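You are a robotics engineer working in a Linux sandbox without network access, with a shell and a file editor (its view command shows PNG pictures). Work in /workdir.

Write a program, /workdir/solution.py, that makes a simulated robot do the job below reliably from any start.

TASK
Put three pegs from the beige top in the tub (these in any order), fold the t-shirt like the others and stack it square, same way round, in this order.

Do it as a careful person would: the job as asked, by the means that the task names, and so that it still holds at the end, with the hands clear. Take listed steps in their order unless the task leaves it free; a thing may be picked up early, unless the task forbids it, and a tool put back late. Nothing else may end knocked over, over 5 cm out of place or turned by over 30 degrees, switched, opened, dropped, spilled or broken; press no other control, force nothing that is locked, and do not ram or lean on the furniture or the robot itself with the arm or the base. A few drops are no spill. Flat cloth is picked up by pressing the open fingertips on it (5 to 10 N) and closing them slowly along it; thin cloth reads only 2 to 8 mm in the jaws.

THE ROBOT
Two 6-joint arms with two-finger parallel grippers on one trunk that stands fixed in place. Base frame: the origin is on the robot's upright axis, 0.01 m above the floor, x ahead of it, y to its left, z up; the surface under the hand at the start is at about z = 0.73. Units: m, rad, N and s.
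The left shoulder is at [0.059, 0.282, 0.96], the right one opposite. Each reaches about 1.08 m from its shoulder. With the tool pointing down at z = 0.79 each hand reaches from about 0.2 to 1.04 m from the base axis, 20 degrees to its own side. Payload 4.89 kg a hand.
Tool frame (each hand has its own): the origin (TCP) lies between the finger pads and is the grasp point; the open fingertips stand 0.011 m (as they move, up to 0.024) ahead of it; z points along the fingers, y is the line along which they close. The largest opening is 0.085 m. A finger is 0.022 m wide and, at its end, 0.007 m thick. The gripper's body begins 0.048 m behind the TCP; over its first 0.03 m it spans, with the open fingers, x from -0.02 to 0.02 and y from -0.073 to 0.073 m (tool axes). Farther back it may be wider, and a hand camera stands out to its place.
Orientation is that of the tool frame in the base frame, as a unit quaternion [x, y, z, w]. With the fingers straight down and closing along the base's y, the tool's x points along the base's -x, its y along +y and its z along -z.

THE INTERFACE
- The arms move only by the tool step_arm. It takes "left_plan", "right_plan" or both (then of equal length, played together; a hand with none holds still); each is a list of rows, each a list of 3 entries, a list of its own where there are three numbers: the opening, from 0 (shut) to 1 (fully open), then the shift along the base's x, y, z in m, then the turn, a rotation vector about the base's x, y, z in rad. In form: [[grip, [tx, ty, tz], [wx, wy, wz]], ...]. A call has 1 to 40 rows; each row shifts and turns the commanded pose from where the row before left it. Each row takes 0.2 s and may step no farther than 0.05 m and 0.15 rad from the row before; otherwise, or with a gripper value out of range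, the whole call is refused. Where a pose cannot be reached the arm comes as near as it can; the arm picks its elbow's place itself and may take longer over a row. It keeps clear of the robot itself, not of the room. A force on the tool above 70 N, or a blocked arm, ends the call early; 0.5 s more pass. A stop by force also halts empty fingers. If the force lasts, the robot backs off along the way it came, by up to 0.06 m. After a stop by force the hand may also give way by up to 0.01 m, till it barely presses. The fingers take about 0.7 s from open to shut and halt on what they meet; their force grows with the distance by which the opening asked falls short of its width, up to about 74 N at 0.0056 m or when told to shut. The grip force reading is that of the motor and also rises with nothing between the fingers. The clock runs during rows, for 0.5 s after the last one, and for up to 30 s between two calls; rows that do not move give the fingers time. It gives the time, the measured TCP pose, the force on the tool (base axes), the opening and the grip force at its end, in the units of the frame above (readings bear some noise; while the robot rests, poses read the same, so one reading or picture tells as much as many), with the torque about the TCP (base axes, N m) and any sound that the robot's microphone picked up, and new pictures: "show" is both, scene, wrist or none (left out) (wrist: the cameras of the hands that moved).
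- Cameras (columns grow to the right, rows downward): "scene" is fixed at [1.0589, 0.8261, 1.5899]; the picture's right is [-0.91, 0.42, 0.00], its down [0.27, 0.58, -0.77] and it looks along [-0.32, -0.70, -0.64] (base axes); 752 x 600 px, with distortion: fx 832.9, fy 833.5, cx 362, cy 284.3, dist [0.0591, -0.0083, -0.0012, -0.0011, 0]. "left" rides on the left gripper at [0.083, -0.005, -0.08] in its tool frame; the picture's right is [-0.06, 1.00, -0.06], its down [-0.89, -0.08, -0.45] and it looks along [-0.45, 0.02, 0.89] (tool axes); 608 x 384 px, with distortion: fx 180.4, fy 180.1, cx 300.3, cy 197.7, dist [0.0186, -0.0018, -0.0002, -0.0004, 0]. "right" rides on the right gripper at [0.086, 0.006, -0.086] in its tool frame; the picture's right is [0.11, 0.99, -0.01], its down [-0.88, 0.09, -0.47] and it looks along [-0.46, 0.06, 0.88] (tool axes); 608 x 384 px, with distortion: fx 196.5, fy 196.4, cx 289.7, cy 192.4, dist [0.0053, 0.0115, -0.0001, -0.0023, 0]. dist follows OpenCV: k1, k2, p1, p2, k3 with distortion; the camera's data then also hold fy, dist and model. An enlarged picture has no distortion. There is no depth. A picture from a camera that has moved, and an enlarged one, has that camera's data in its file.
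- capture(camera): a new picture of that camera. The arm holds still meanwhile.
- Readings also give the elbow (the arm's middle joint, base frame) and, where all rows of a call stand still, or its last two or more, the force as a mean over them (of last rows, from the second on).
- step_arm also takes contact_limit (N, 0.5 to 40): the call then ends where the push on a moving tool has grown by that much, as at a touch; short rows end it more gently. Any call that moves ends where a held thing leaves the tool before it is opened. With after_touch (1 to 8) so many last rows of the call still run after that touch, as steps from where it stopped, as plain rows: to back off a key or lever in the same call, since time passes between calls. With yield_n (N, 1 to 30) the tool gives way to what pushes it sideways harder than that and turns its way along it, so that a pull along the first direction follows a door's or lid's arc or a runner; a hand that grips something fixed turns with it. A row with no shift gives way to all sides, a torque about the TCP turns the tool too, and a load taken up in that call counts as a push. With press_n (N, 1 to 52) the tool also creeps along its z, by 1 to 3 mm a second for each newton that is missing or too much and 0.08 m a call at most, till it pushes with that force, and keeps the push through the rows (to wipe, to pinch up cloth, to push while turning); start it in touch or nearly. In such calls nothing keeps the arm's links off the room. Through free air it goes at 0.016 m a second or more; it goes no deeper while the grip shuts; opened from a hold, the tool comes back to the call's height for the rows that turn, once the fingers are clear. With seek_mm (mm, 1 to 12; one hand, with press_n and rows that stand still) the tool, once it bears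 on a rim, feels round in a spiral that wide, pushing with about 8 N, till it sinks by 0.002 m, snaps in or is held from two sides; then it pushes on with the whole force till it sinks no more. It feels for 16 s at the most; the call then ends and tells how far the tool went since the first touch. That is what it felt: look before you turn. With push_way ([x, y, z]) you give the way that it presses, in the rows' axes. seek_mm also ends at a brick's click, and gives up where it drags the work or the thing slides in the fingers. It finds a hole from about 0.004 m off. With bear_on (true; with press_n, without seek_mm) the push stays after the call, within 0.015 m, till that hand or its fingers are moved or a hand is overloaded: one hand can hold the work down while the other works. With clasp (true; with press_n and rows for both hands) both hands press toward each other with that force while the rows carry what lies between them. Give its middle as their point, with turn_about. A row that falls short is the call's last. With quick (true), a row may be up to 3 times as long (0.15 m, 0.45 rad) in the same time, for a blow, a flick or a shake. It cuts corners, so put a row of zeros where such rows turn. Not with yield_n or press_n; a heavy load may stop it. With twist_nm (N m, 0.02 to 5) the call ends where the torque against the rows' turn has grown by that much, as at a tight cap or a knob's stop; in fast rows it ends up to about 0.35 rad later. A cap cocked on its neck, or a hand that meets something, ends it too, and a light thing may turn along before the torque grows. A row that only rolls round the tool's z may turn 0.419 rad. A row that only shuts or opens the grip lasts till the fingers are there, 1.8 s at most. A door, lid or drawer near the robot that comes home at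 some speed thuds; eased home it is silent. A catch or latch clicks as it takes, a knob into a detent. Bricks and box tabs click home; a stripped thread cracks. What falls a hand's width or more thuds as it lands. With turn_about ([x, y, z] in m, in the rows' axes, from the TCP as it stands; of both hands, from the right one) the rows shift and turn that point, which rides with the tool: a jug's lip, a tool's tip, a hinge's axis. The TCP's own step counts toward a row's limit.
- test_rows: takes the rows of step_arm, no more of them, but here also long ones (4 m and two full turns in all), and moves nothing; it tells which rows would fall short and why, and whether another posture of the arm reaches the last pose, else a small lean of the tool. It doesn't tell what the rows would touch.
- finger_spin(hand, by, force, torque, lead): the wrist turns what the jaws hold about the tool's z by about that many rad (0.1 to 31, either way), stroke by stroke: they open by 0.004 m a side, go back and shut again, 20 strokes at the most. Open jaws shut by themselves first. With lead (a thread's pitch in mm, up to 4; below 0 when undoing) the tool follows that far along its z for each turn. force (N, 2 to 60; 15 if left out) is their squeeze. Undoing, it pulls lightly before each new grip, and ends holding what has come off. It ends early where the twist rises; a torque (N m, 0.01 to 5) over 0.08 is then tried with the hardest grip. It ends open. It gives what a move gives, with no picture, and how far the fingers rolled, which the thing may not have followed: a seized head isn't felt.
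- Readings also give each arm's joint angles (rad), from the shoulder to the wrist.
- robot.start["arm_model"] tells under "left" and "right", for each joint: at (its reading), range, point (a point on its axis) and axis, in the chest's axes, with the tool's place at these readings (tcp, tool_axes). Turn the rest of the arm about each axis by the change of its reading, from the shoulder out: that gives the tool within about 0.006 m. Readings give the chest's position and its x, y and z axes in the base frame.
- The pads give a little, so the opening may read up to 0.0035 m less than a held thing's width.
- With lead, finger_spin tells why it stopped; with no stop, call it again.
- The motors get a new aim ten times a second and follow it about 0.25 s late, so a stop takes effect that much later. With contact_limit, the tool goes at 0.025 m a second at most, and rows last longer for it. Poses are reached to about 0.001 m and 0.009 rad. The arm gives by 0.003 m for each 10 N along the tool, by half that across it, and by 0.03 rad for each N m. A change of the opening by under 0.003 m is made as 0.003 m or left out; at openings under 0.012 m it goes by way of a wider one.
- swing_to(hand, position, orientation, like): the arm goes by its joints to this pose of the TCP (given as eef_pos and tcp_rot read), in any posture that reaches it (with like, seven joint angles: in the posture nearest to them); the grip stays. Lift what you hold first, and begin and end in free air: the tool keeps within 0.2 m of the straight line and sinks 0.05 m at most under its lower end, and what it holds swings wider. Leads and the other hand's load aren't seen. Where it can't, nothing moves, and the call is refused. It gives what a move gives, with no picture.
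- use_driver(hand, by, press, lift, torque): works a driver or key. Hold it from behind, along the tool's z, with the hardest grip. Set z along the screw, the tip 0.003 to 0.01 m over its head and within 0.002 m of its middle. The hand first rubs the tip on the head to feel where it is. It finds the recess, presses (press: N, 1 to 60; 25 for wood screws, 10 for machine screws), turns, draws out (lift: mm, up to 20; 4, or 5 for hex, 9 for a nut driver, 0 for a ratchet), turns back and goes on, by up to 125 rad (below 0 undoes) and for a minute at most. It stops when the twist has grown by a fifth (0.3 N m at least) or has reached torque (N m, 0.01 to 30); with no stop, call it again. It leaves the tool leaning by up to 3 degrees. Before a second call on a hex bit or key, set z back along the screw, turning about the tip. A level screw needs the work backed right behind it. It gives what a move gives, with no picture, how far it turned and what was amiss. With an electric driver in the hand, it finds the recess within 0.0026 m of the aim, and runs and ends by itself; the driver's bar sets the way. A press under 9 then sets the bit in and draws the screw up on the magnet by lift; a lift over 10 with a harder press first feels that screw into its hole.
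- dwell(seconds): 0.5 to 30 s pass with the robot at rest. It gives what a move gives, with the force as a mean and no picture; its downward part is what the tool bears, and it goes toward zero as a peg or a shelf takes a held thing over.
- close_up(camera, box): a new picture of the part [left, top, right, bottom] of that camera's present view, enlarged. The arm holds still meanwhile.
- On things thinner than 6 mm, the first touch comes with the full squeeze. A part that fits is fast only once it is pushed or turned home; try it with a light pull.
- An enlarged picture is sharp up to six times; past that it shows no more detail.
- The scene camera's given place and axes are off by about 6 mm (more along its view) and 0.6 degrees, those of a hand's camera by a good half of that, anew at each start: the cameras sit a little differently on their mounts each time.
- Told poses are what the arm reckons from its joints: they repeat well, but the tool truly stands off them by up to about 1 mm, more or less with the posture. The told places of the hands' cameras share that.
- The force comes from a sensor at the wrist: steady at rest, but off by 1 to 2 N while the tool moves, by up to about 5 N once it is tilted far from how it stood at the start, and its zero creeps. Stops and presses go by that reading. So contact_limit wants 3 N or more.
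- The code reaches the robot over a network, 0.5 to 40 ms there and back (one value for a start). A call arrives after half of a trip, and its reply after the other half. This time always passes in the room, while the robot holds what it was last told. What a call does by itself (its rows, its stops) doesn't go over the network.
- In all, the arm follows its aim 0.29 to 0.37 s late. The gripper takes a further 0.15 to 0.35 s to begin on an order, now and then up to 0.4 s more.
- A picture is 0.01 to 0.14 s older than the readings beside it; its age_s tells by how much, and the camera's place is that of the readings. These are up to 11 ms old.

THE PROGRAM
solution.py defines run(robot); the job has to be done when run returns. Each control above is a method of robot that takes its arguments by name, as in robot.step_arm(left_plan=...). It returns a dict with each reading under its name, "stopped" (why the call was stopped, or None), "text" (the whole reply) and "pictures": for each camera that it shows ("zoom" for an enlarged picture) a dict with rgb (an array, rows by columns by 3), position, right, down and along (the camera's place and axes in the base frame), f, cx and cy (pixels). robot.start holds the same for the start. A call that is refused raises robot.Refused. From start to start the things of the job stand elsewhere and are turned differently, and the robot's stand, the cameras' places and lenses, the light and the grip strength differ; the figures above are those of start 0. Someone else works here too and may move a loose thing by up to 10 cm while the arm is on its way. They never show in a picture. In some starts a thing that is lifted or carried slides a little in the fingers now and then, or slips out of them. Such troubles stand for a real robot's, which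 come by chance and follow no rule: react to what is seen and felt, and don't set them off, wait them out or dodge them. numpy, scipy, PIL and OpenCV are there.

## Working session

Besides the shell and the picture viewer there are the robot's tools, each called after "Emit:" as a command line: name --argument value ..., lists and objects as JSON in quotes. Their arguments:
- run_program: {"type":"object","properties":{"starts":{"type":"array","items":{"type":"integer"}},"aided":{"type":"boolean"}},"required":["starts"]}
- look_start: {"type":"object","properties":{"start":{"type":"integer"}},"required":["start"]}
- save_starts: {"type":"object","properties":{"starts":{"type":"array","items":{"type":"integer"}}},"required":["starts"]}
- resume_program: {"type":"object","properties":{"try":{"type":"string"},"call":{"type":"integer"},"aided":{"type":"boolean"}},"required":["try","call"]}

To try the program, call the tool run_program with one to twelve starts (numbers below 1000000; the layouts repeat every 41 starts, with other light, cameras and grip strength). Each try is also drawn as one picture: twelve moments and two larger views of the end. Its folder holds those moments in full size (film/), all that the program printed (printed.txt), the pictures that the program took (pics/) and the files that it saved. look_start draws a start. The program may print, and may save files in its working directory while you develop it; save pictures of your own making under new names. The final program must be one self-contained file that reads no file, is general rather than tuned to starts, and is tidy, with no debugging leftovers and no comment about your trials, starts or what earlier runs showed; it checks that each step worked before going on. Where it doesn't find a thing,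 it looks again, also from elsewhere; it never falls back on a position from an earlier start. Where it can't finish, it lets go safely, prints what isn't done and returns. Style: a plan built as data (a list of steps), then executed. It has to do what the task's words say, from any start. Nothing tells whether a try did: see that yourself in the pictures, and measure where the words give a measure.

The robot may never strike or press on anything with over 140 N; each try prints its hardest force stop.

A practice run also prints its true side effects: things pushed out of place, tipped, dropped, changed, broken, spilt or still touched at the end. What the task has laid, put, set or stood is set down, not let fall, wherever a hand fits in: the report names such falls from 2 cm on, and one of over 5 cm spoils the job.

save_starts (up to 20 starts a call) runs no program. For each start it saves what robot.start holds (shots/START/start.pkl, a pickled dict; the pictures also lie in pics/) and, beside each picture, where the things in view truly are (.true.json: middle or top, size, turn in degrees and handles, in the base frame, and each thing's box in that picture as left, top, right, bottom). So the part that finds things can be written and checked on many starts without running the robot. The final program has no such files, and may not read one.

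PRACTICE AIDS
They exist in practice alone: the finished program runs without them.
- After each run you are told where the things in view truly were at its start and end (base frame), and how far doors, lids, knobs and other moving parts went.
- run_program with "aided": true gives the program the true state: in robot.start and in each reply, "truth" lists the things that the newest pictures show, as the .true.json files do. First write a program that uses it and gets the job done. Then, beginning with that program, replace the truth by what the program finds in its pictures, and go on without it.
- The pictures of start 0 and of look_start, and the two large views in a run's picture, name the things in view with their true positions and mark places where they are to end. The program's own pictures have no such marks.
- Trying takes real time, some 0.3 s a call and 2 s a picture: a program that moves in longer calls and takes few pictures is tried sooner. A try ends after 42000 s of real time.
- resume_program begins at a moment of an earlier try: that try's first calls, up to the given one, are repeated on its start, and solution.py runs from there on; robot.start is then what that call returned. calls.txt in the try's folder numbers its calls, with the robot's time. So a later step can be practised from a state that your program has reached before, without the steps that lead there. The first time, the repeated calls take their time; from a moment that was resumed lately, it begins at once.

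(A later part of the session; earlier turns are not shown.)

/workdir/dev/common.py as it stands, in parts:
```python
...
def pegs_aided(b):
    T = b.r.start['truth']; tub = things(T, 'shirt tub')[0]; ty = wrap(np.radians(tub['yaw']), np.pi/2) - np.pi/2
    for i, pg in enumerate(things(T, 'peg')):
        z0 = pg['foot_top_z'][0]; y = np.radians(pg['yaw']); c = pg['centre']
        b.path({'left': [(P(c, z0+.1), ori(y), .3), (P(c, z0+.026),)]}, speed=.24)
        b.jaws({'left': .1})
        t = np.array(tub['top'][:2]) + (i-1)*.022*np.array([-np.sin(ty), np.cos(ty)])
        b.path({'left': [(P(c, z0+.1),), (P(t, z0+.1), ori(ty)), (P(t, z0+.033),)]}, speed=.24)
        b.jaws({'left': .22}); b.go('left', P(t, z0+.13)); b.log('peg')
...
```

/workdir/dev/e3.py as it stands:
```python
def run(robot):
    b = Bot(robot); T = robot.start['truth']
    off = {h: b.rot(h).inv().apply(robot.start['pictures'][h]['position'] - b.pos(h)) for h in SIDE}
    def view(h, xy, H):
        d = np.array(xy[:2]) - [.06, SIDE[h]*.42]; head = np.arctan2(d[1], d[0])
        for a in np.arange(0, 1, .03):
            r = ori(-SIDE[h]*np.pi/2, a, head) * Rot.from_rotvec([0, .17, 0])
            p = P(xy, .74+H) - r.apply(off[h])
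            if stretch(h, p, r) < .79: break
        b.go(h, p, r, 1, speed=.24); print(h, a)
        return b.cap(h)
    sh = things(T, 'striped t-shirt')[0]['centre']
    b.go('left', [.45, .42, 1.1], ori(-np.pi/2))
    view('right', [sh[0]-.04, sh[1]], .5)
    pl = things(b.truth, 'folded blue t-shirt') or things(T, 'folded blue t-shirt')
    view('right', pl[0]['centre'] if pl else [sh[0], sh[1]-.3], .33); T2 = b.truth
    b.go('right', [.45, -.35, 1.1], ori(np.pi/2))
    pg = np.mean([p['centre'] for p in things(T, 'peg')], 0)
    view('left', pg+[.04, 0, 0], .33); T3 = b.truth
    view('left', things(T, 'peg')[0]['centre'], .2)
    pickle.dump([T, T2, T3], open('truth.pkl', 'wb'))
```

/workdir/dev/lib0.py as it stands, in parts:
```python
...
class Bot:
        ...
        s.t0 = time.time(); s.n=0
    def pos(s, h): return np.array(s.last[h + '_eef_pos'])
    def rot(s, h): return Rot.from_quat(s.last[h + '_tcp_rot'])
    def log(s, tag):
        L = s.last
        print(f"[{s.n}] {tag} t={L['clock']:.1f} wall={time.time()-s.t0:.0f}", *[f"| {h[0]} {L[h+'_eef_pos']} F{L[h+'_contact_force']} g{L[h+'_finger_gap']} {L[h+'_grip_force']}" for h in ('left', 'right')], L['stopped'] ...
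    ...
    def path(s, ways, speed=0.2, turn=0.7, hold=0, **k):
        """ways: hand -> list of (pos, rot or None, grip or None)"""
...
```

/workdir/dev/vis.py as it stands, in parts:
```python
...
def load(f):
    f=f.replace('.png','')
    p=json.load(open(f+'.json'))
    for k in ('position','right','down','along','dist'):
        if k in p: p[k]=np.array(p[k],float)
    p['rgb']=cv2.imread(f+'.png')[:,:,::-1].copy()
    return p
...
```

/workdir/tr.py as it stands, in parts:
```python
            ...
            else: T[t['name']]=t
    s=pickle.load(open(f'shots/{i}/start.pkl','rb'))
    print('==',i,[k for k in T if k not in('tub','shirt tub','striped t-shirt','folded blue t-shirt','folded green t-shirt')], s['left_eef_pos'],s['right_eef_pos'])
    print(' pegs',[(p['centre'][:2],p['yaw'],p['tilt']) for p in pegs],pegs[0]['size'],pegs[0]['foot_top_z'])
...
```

View /workdir/pics/m0.png

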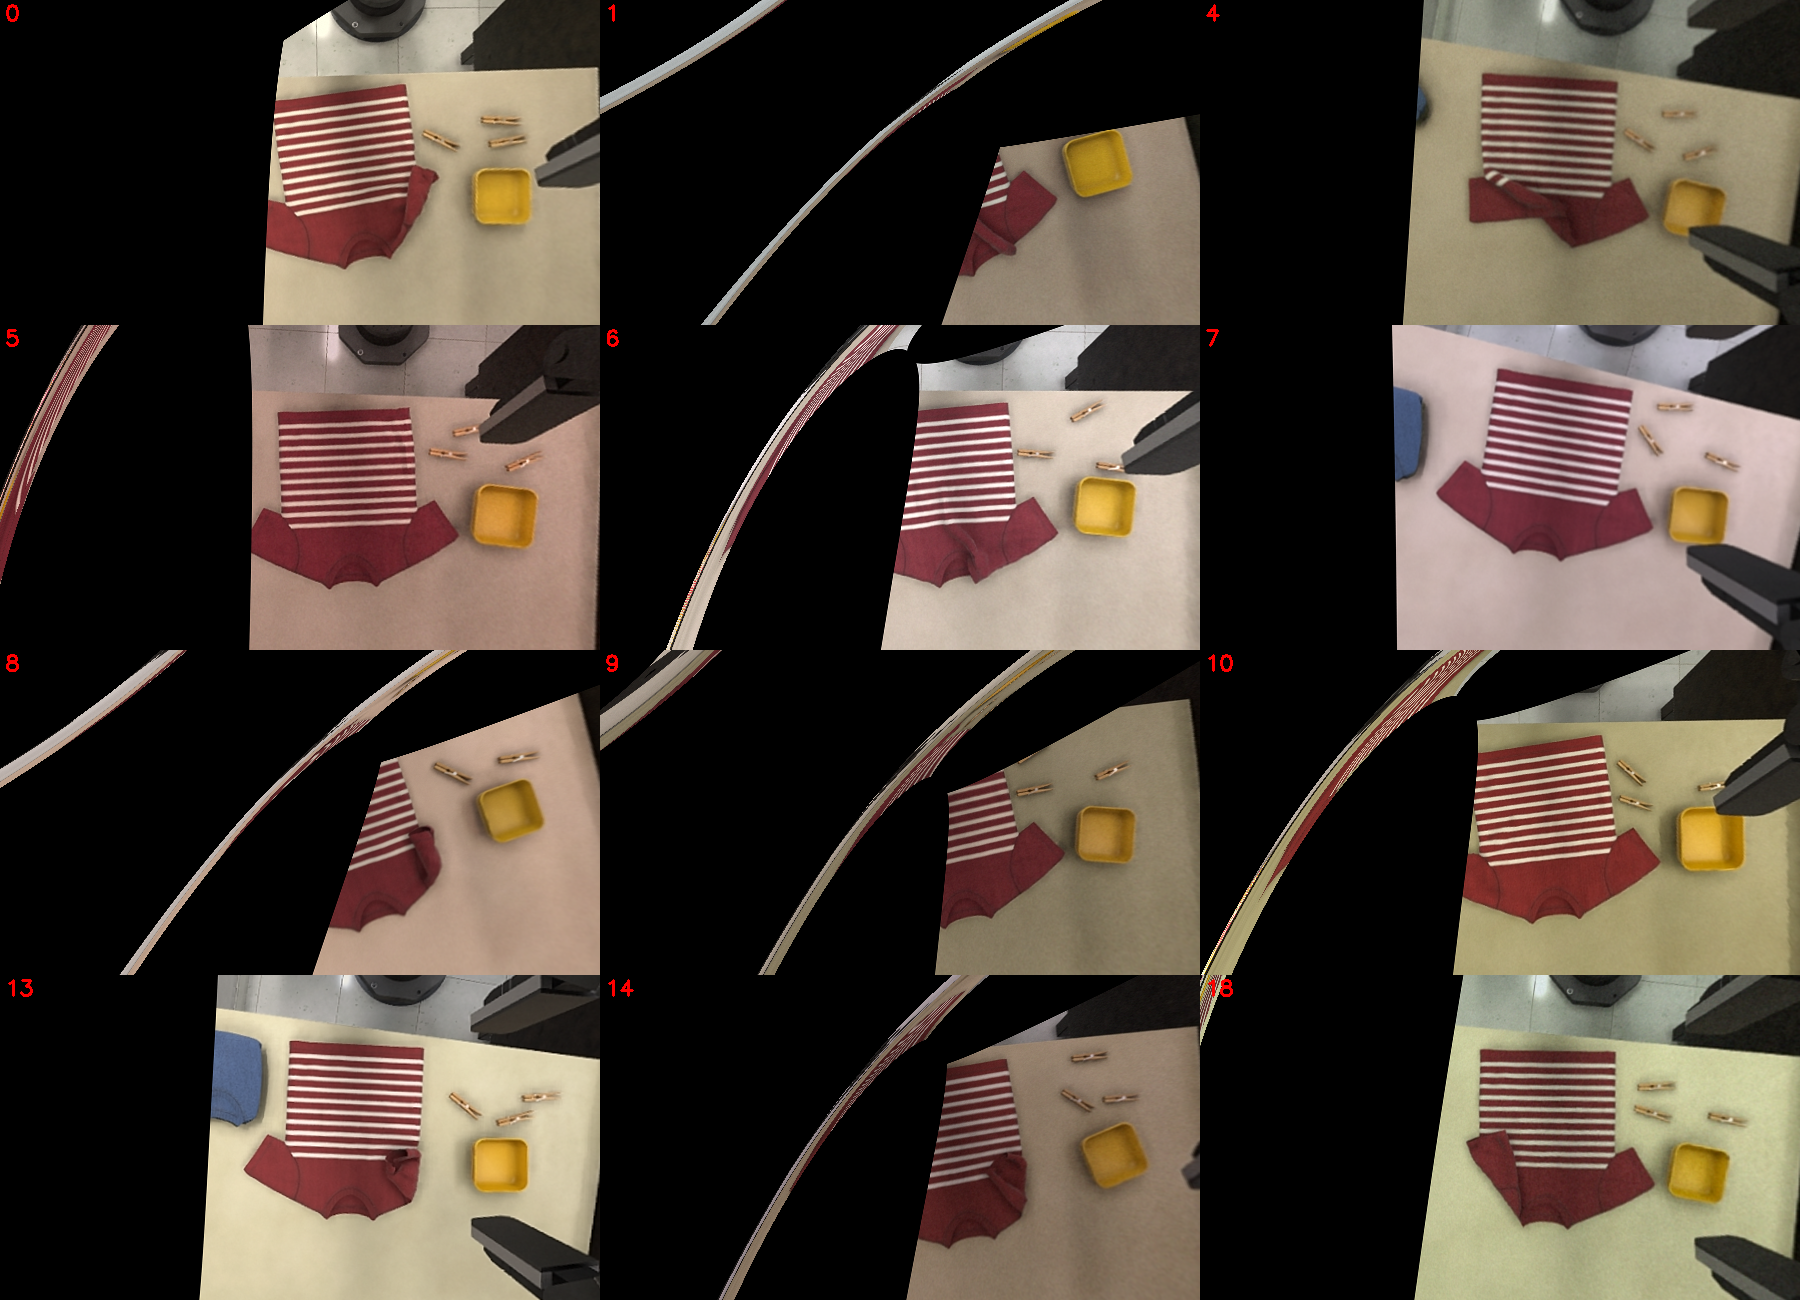

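```bash
mkdir -p /workdir/src; cd /workdir; cat > src/a_geom.py <<'E'
"""Pegs into the tub, then the t-shirt folded like those on the pile and stacked on it.

The shirt lies face up, so it is first turned over by drawing it across the table's near
edge.  Its sides are folded onto its back, its hem is folded up to the collar, and the
packet is taken by its fold and laid on the pile, which brings the front to the top again.

A pose is [x, y, z, yaw, lean_x, lean_y]: the place of the shut fingertips, the hand's turn
about the vertical, and the way (length: the angle) that the fingers point off straight down.
"""
from collections import namedtuple

import cv2
import numpy as np
from scipy import ndimage, optimize
from scipy.spatial.transform import Rotation

HANDS = ("left", "right")
SIDE = {"left": 1, "right": -1}
OTHER = {"left": "right", "right": "left"}
OPEN = 0.085        # widest gap of the jaws
TIP = 0.023         # nearly shut fingertips stand this far ahead of the TCP
ROW_TIME = 0.2
STRETCH = 0.803     # most that is asked of upper arm and forearm together
DOWN = Rotation.from_quat([0, 1, 0, 0])


class Trouble(Exception):
    """A step cannot be finished."""


# ---------------------------------------------------------------- geometry

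def heading(angle):
    return np.array([np.cos(angle), np.sin(angle)])


def bearing(vector):
    return float(np.arctan2(vector[1], vector[0]))


def length(vector):
    return float(np.linalg.norm(vector))


def nearest_turn(angle, to, period=np.pi):
    """The angle, shifted by whole periods to lie nearest to another."""
    return to + (angle - to + period / 2) % period - period / 2


class Frame:
    """Axes on the table: u ahead, v to the left of it."""

    def __init__(self, origin, yaw):
        self.origin, self.yaw = np.array(origin[:2], float), float(yaw)
        self.u, self.v = heading(yaw), heading(yaw + np.pi / 2)

    def at(self, u, v):
        return self.origin + np.multiply.outer(u, self.u) + np.multiply.outer(v, self.v)

    def world(self, points):
        points = np.asarray(points)
        return self.at(points[..., 0], points[..., 1])

    def local(self, points):
        return (np.asarray(points) - self.origin) @ np.array([self.u, self.v]).T

    def box(self, u0, u1, v0, v1):
        return self.world([(u0, v0), (u1, v0), (u1, v1), (u0, v1)])


def make_pose(xy, z, yaw, lean=(0.0, 0.0)):
    return np.array([xy[0], xy[1], z, yaw, lean[0], lean[1]], float)


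def shifted(pose, xy=(0.0, 0.0), z=0.0):
    return pose + [xy[0], xy[1], z, 0, 0, 0]


def attitude(pose):
    lean = Rotation.from_rotvec([pose[5], -pose[4], 0])
    return lean * Rotation.from_rotvec([0, 0, pose[3]]) * DOWN


def tcp_of(pose):
    return pose[:3] - attitude(pose).apply([0, 0, TIP])


def pose_of(tcp, rotation):
    fingers = rotation.apply([0, 0, 1])
    lean = heading(bearing(fingers)) * np.arctan2(length(fingers[:2]), -fingers[2])
    upright = Rotation.from_rotvec([-lean[1], lean[0], 0]) * rotation
    tip = tcp + TIP * fingers
    return make_pose(tip, tip[2], bearing(upright.apply([-1, 0, 0])), lean)


def shoulder(hand):
    return np.array([0.06, SIDE[hand] * 0.42, 0.96])


def stretch(hand, tip, fingers):
    """Span from shoulder to first wrist joint for fingertips at tip (one or many)."""
    wrist = tip - (0.242 + TIP) * fingers - shoulder(hand)
    radius = np.maximum(np.hypot(wrist[..., 0], wrist[..., 1]), 0.14)
    pan = np.arctan2(wrist[..., 1], wrist[..., 0]) + SIDE[hand] * np.arcsin(0.133 / radius)
    link = np.cross(fingers, np.stack([-np.sin(pan), np.cos(pan), 0 * pan], -1))
    joint = wrist - 0.1 * link / np.linalg.norm(link, axis=-1, keepdims=True)
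    return np.hypot(joint[..., 0] * np.cos(pan) + joint[..., 1] * np.sin(pan), joint[..., 2])


def pose_stretch(hand, pose):
    return float(stretch(hand, pose[:3], attitude(pose).apply([0, 0, 1])))


def reaches(hand, pose):
    return pose_stretch(hand, pose) <= STRETCH


def leaned(hand, pose, way=None, most=0.8, span=STRETCH):
    """The pose with the fingers leaning outward (or along way) as far as reach calls for."""
    outward = heading(bearing(pose[:3] - shoulder(hand)))
    way = outward if way is None else way * np.sign(way @ outward)
    pose = pose.copy()
    while pose_stretch(hand, pose) > span and length(pose[4:]) < most:
        pose[4:] += 0.02 * way
    return pose
E
cat > src/b_see.py <<'E'


# ---------------------------------------------------------------- seeing

Bar = namedtuple("Bar", "centre yaw")
Box = namedtuple("Box", "frame length width")

# Half outline of the flat shirt: u runs from the collar's points to the hem.
SHIRT_LENGTH = 0.358
HALF_BODY = 0.135
CUFF_TOP, CUFF_BOTTOM = np.array([0.095, 0.218]), np.array([0.168, 0.173])
HALF_OUTLINE = np.array([(0.013, 0.0), (0.011, 0.03), (0.0, 0.048), (0.012, 0.064), CUFF_TOP,
                         CUFF_BOTTOM, (0.153, HALF_BODY), (SHIRT_LENGTH, HALF_BODY)])
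OUTLINE = np.vstack([HALF_OUTLINE, HALF_OUTLINE[:0:-1] * [1, -1]])


class Mount:
    """A hand camera as it sits on the tool."""

    def __init__(self, picture, tcp, rotation):
        back = rotation.inv()
        self.place = back.apply(picture["position"] - tcp)
        self.axes = back.apply([picture["right"], picture["down"], picture["along"]])
        self.lens = {key: picture[key] for key in ("f", "fy", "cx", "cy")}
        self.rows, self.columns = picture["rgb"].shape[:2]
        to_tips = np.array([0.014, 0, 0.026]) - self.place
        self.off_fingers = self.axes @ [to_tips[2], 0, -to_tips[0]]

    def shows(self, rays, margin):
        """Which rays (camera axes) are in the picture and clear of the fingers."""
        depth = np.maximum(rays[..., 2], 1e-6)
        column = self.lens["cx"] + self.lens["f"] * rays[..., 0] / depth
        row = self.lens["cy"] + self.lens["fy"] * rays[..., 1] / depth
        return ((column > margin) & (column < self.columns - margin) & (row > margin)
                & (row < self.rows - margin) & (rays @ self.off_fingers > 0))


class TopView:
    """A hand camera's picture laid out on a level plane, with its colours sorted."""

    def __init__(self, picture, mount, centre, z, half=0.35, cell=0.001, table=None):
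        self.cell, self.z, self.eye = cell, z, picture["position"]
        self.corner = np.asarray(centre[:2]) - half
        count = int(2 * half / cell)
        self.xy = self.corner + cell * np.stack(np.indices((count, count)), -1)
        rays = np.dstack([self.xy, np.full((count, count), z)]) - self.eye
        rays = rays @ np.array([picture["right"], picture["down"], picture["along"]]).T
        column, row = self._pixels(picture, rays)
        rows, columns = picture["rgb"].shape[:2]
        self.seen = (mount.shows(rays, -30) & (column > 1) & (column < columns - 2)
                     & (row > 1) & (row < rows - 2))
        self.rgb = cv2.remap(picture["rgb"], column, row, cv2.INTER_CUBIC)
        self.log = np.log(cv2.GaussianBlur(self.rgb.astype(np.float32), (0, 0), 0.8) + 4)
        self.on_table = self.seen & (table.local(self.xy)[..., 0] > 0 if table
                                     else self.xy[..., 0] > 0.68)
        self._sort_colours()

    @staticmethod
    def _pixels(picture, rays):
        depth = np.maximum(rays[..., 2], 0.02)
        x, y = rays[..., 0] / depth, rays[..., 1] / depth
        k1, k2, p1, p2, k3 = picture.get("dist", np.zeros(5))
        r2 = x * x + y * y
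        radial = 1 + r2 * (k1 + r2 * (k2 + r2 * k3))
        x, y = (x * radial + 2 * p1 * x * y + p2 * (r2 + 2 * x * x),
                y * radial + p1 * (r2 + 2 * y * y) + 2 * p2 * x * y)
        column = picture["cx"] + picture["f"] * x
        row = picture["cy"] + picture.get("fy", picture["f"]) * y
        return column.clip(-9, 9e3).astype(np.float32), row.clip(-9, 9e3).astype(np.float32)

    def _sort_colours(self):
        """Colours are taken relative to the table's, which cancels the camera's cast."""
        light = self.log[..., 1]
        warm, cool = self.log[..., 0] - light, self.log[..., 2] - light
        plain = self.on_table & (np.abs(warm - 0.1) < 0.3) & (np.abs(cool + 0.2) < 0.35)
        plain = plain if plain.sum() > 50 else np.ones_like(plain)
        plain &= light > np.percentile(light[plain], 90) - 0.5
        self.warm, self.cool, self.light = (c - np.median(c[plain]) for c in (warm, cool, light))
        self.red = self.seen & (self.warm > 0.28) & (self.cool > -0.08)
        self.blue = self.seen & (self.cool - self.warm > 0.42) & (self.warm < -0.1) & (self.light > -1.5)
        self.yellow = self.seen & (self.cool < -0.5) & (self.light > -0.8)

    def disc(self, diameter):
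        size = int(diameter / self.cell) | 1
        return cv2.getStructuringElement(cv2.MORPH_ELLIPSE, (size, size))

    def morph(self, mask, operation, diameter):
        return cv2.morphologyEx(mask.astype(np.uint8), operation, self.disc(diameter)) > 0

    def area(self, mask):
        return float(mask.sum()) * self.cell ** 2

    def largest(self, mask, least_area):
        labels, count = ndimage.label(mask)
        if count:
            blob = labels == 1 + np.argmax(np.bincount(labels.ravel())[1:])
            if self.area(blob) >= least_area:
                return ndimage.binary_fill_holes(blob)
        return None

    def whole(self, blob):
        """Whether the picture shows the blob with table all round it."""
        if blob is None or blob[[0, -1]].any() or blob[:, [0, -1]].any():
            return False
        return not (self.morph(blob, cv2.MORPH_DILATE, 0.006) & ~self.seen).any()

    def outline(self, blob):
        contours, _ = cv2.findContours(blob.astype(np.uint8), cv2.RETR_EXTERNAL, cv2.CHAIN_APPROX_NONE)
        return self.corner + self.cell * max(contours, key=len)[:, 0, ::-1]

    def inside(self, polygon):
        mask = np.zeros(self.seen.shape, np.uint8)
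        cells = np.round((polygon - self.corner) / self.cell).astype(np.int32)
        return cv2.fillPoly(mask, [cells[:, ::-1].copy()], 1) > 0

    def sample(self, image, points):
        cells = np.moveaxis((np.asarray(points) - self.corner) / self.cell, -1, 0)
        return ndimage.map_coordinates(image.astype(np.float32), cells, order=1)

    def shirt(self):
        """The shirt's red cloth together with the white stripes between."""
        red = self.morph(self.red, cv2.MORPH_OPEN, 0.004)
        return self.largest(self.morph(red, cv2.MORPH_CLOSE, 0.018), 0.008)

    def pile(self):
        return self.largest(self.morph(self.blue & self.on_table, cv2.MORPH_OPEN, 0.006), 0.008)

    def tub(self):
        solid = ndimage.binary_fill_holes(self.morph(self.yellow & self.on_table, cv2.MORPH_CLOSE, 0.004))
        return self.largest(self.morph(solid, cv2.MORPH_OPEN, 0.024), 0.003)


def fit_box(points, yaw):
    """The smallest rectangle round the points, its u axis the one nearest to yaw."""
    angle = cv2.minAreaRect((points * 1000).astype(np.float32))[2]
    axes = Frame((0, 0), nearest_turn(np.radians(angle), yaw, np.pi / 2))
    return bounding_box(points, axes.yaw)


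def bounding_box(points, yaw):
    axes = Frame((0, 0), yaw)
    low, high = axes.local(points).min(0), axes.local(points).max(0)
    return Box(Frame(axes.world((low + high) / 2), yaw), *(high - low))


def find_bars(view, wood, where):
    """Peg-shaped bars in a map of how wooden each cell looks (0 to 1), best first."""
    wood = np.where(where, wood, 0).astype(np.float32)
    reach = int(0.04 / view.cell)
    offsets = view.cell * (np.stack(np.indices((2 * reach + 1,) * 2), -1) - reach)
    yaws = np.radians(np.arange(0, 180, 10))
    scores = []
    for yaw in yaws:
        along, across = np.abs(np.moveaxis(Frame((0, 0), yaw).local(offsets), -1, 0))
        core = (along < 0.033) & (across < 0.0055)
        flanks = (along < 0.033) & (across > 0.008) & (across < 0.013)
        scores.append(cv2.filter2D(wood, -1, core / core.sum() - 0.5 * flanks / flanks.sum()))
    best, which = np.max(scores, 0), np.argmax(scores, 0)
    bars = []
    while best.max() > 0.33:
        cell = np.unravel_index(best.argmax(), best.shape)
        frame = Frame(view.xy[cell], yaws[which[cell]])
        best[cell] = 0
        for _ in range(3):
            local = frame.local(view.xy)
            body = (np.abs(local) < [0.048, 0.011]).all(-1) & (wood > 0.4)
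            if body.sum() < 20:
                break
            points = view.xy[body]
            frame = Frame(points.mean(0), bearing(np.linalg.eigh(np.cov(points.T))[1][:, 1]))
            ends = np.percentile(frame.local(points)[:, 0], [0.5, 99.5])
            frame = Frame(frame.at(ends.mean(), 0), frame.yaw)
        else:
            if 0.05 < ends[1] - ends[0] < 0.09:
                bars.append(Bar(frame.origin, frame.yaw))
        best[(np.abs(frame.local(view.xy)) < [0.05, 0.011]).all(-1)] = 0
    return bars


def find_table_edge(view, near):
    """The table's near edge, as the plainest straight step of colour short of a point."""
    along = np.arange(-0.25, 0.25, 0.005)
    back = np.arange(-0.2, 0.0, 0.002)
    cloth = view.morph(view.red | view.blue, cv2.MORPH_DILATE, 0.012)
    best = (0.0, None)
    for yaw in np.radians(np.arange(-25, 25.1, 0.5)):
        frame = Frame(near, yaw)
        points = frame.at(*np.meshgrid(back, along, indexing="ij"))
        usable = view.sample(view.seen & ~cloth, points) > 0.99
        colour = np.stack([view.sample(c, points) for c in (view.light, 3 * view.warm, 3 * view.cool)], -1)
        step = np.linalg.norm(colour[4:] - colour[:-4], axis=-1)
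        score = (np.minimum(step, 0.3) * (usable[4:] & usable[:-4])).mean(1)
        score = ndimage.gaussian_filter1d(score, 1.5)
        if score.max() > best[0]:
            best = (score.max(), Frame(frame.at(back[2 + score.argmax()], 0), yaw))
    return best[1] if best[0] > 0.08 else None


def fit_shirt(view, blob, yaw, lower_only=False):
    """Where the flat shirt's outline best agrees with the blob's; u runs collar to hem."""
    closed = np.vstack([OUTLINE, OUTLINE[:1]])
    marks = np.vstack([np.linspace(a, b, int(length(b - a) / 0.006) + 1, endpoint=False)
                       for a, b in zip(closed, closed[1:])])
    weight = np.where(marks[:, 0] > 0.17, 1.0, 0.15 if lower_only else 1.0)
    distance = view.cell * (ndimage.distance_transform_edt(blob) - ndimage.distance_transform_edt(~blob))
    distance = distance.astype(np.float32)
    middle = np.array([0.18, 0.0])

    def misfit(state, scale):
        gaps = view.sample(distance, Frame(state, state[2]).world(marks - middle))
        return float(weight @ (gaps ** 2 / (gaps ** 2 + scale ** 2)))

    fits = []
    for turn in (-0.4, -0.2, 0.0, 0.2, 0.4):
        state = np.append(view.xy[blob].mean(0), yaw + turn)
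        for scale in (0.02, 0.005):
            simplex = state + np.vstack([np.zeros(3), np.diag([scale, scale, 5 * scale])])
            state = optimize.minimize(misfit, state, (scale,), "Nelder-Mead", options={
                "initial_simplex": simplex, "xatol": 3e-4, "fatol": 0.02}).x
        fits.append((misfit(state, 0.005), tuple(state)))
    state = min(fits)[1]
    return Frame(Frame(state, state[2]).world(-middle), state[2])
E
cat > dev/t_see.py <<'E'
import sys,pickle,glob,time;sys.path.insert(0,'dev')
from vis import load
exec(open('src/a_geom.py').read()+open('src/b_see.py').read())
import json
def mounts(i):
    s=pickle.load(open(f'shots/{i}/start.pkl','rb'))
    return s,{h:Mount(s['pictures'][h],np.array(s[h+'_eef_pos']),Rotation.from_quat(s[h+'_tcp_rot'])) for h in HANDS}
np.set_printoptions(precision=1,suppress=True,linewidth=200)
ims=[]
for i in [0, 1, 4, 5, 6, 7, 8, 9, 10, 13, 14, 18]:
    s,M=mounts(i)
    T=pickle.load(open(f'runs/005_start{i}/truth.pkl','rb'))[0]
    pegs=[t for t in T if t['name']=='peg'];z=pegs[0]['foot_top_z'][0]
    tub=[t for t in T if t['name']=='shirt tub'][0]
    out=[]
    for f in sorted(glob.glob(f'runs/005_start{i}/pics/*left.png'))[1:2]:
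        p=load(f);t0=time.time()
        v=TopView(p,M['left'],np.array(tub['top'][:2])-[.08,.03],z+.008,.2)
        tb=v.tub()
        wood=np.clip((v.warm-v.cool-.12)/.25,0,1)*(v.cool<-.03)
        bars=find_bars(v,wood,v.seen&~v.morph(tb,cv2.MORPH_DILATE,.008))
        for b in bars:
            q=min(pegs,key=lambda q:length(b.centre-q['centre'][:2]))
            out.append(np.append((b.centre-q['centre'][:2])*1000,np.degrees(nearest_turn(b.yaw-np.radians(q['yaw']),0))))
        v2=TopView(p,M['left'],tub['top'],z+.03,.15);bx=fit_box(v2.outline(v2.tub()),-1.57)
        print(i,*out,'tub',(bx.frame.origin-tub['top'][:2])*1000,round(np.degrees(bx.frame.yaw)-tub['yaw'],1),round(bx.length-tub['size'][0],3),round(bx.width-tub['size'][0],3),round(time.time()-t0,2))
        ims.append(np.hstack([v.rgb[50:350,50:350,::-1],np.dstack([wood*255,wood*255,tb*255]).astype(np.uint8)[50:350,50:350]]))
cv2.imwrite('pics/m0.png',np.vstack([np.hstack(ims[j*3:j*3+3]) for j in range(4)]))
ims=[]
for i in range(20):
    s,M=mounts(i)
    T=json.load(open(f'shots/{i}/pics/000_scene.true.json'))['things'];z=[t for t in T if t['name']=='peg'][0]['foot_top_z'][0]
    t0=time.time()
    v=TopView(s['pictures']['right'],M['right'],(.85,s['right_eef_pos'][1]+.1),z,.4,.002)
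    b=v.shirt();pts=v.xy[b];e=find_table_edge(v,[pts[:,0].min()+.04,pts[:,1].mean()])
    t1=time.time();f=fit_shirt(v,b,e.yaw+np.pi,True)
    im=v.rgb[:,:,::-1].copy();c=lambda P:np.round((P-v.corner)/v.cell).astype(np.int32)[:,::-1].copy()
    cv2.polylines(im,[c(f.world(OUTLINE))],True,(0,255,0));cv2.polylines(im,[c(e.world([(0,-.3),(0,.3)]))],False,(255,0,0))
    cv2.putText(im,f'{i} {np.degrees(e.yaw):.1f} {t1-t0:.1f} {time.time()-t1:.1f}',(5,55),0,.5,(0,0,255));ims.append(im[40:320,20:380])
cv2.imwrite('pics/m1.png',np.vstack([np.hstack(ims[j*5:j*5+5]) for j in range(4)]))
E
python3 dev/t_see.py
```

```text
0 [-0.1 -4.5 -0.4] [ 0.1 -2.6  0. ] [-3.8 -6.2  0.6] tub [-1. -1.] 0.0 0.015 0.015 0.3
1 [ 0.9 -4.2 -0.4] [ 1.2  1.  -0.6] [-1.2 -3.3 -0.5] tub [-1.1 -1.9] 0.4 0.016 0.016 0.28
4 [ 3.6 -1.5 -0.2] [ 0.4 -1.   0.5] tub [ 1.9 -0.6] 0.7 0.014 0.013 0.29
5 [ 1.  -5.1 -0.4] [ -1.3 -11.   -0.4] [-1.8 -4.7 -0.9] tub [-5.5 -6.4] -0.1 0.015 0.015 0.31
6 [ 0.  -6.3 -0.2] [ 5.5 -1.7 -0.9] [-0.2 -1.9 -1.6] tub [-1.4 -2. ] 0.7 0.015 0.015 0.29
7 [ 3.9  0.6 -0.2] [ 1.2  0.9 -0.1] tub [1.8 1.3] 0.4 0.017 0.017 0.26
8 [-0.9 -5.5 -0.2] [-0.2  3.  -0.6] [-2.8 -0.5 -0.7] tub [-2.4 -2. ] -0.1 0.015 0.015 0.29
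9 [-0.5 -2.6 -0.9] [-0.6 -5.1  0.6] [-0.  -4.5  0.7] tub [-0.8 -1. ] 0.6 0.018 0.017 0.29
10 [-6.1  1.7  0.6] [-5.1 -0.9  0.9] tub [ -0. -23.] -1.0 -0.031 0.021 0.27
13 [-3.3 -2.7 -0.2] [-3.  -4.4  1.9] [-7.2 -3.   0.4] tub [-2.5 -2.5] 0.0 0.015 0.015 0.29
14 [-2.  -6.5  3.5] [-0.4  0.2 -2. ] tub [-3.5  0.3] 0.2 0.014 0.014 0.26
18 [ 0.7 -0.4 -0.7] [ 2.3  4.  -0.2] [0.  2.6 0.1] tub [1.2 3.1] -0.3 0.017 0.016 0.28Traceback (most recent call last):
  File "/workdir/dev/t_see.py", line 36, in <module>
    t1=time.time();f=fit_shirt(v,b,e.yaw+np.pi,True)
                                   ^^^^^
AttributeError: 'NoneType' object has no attribute 'yaw'
```

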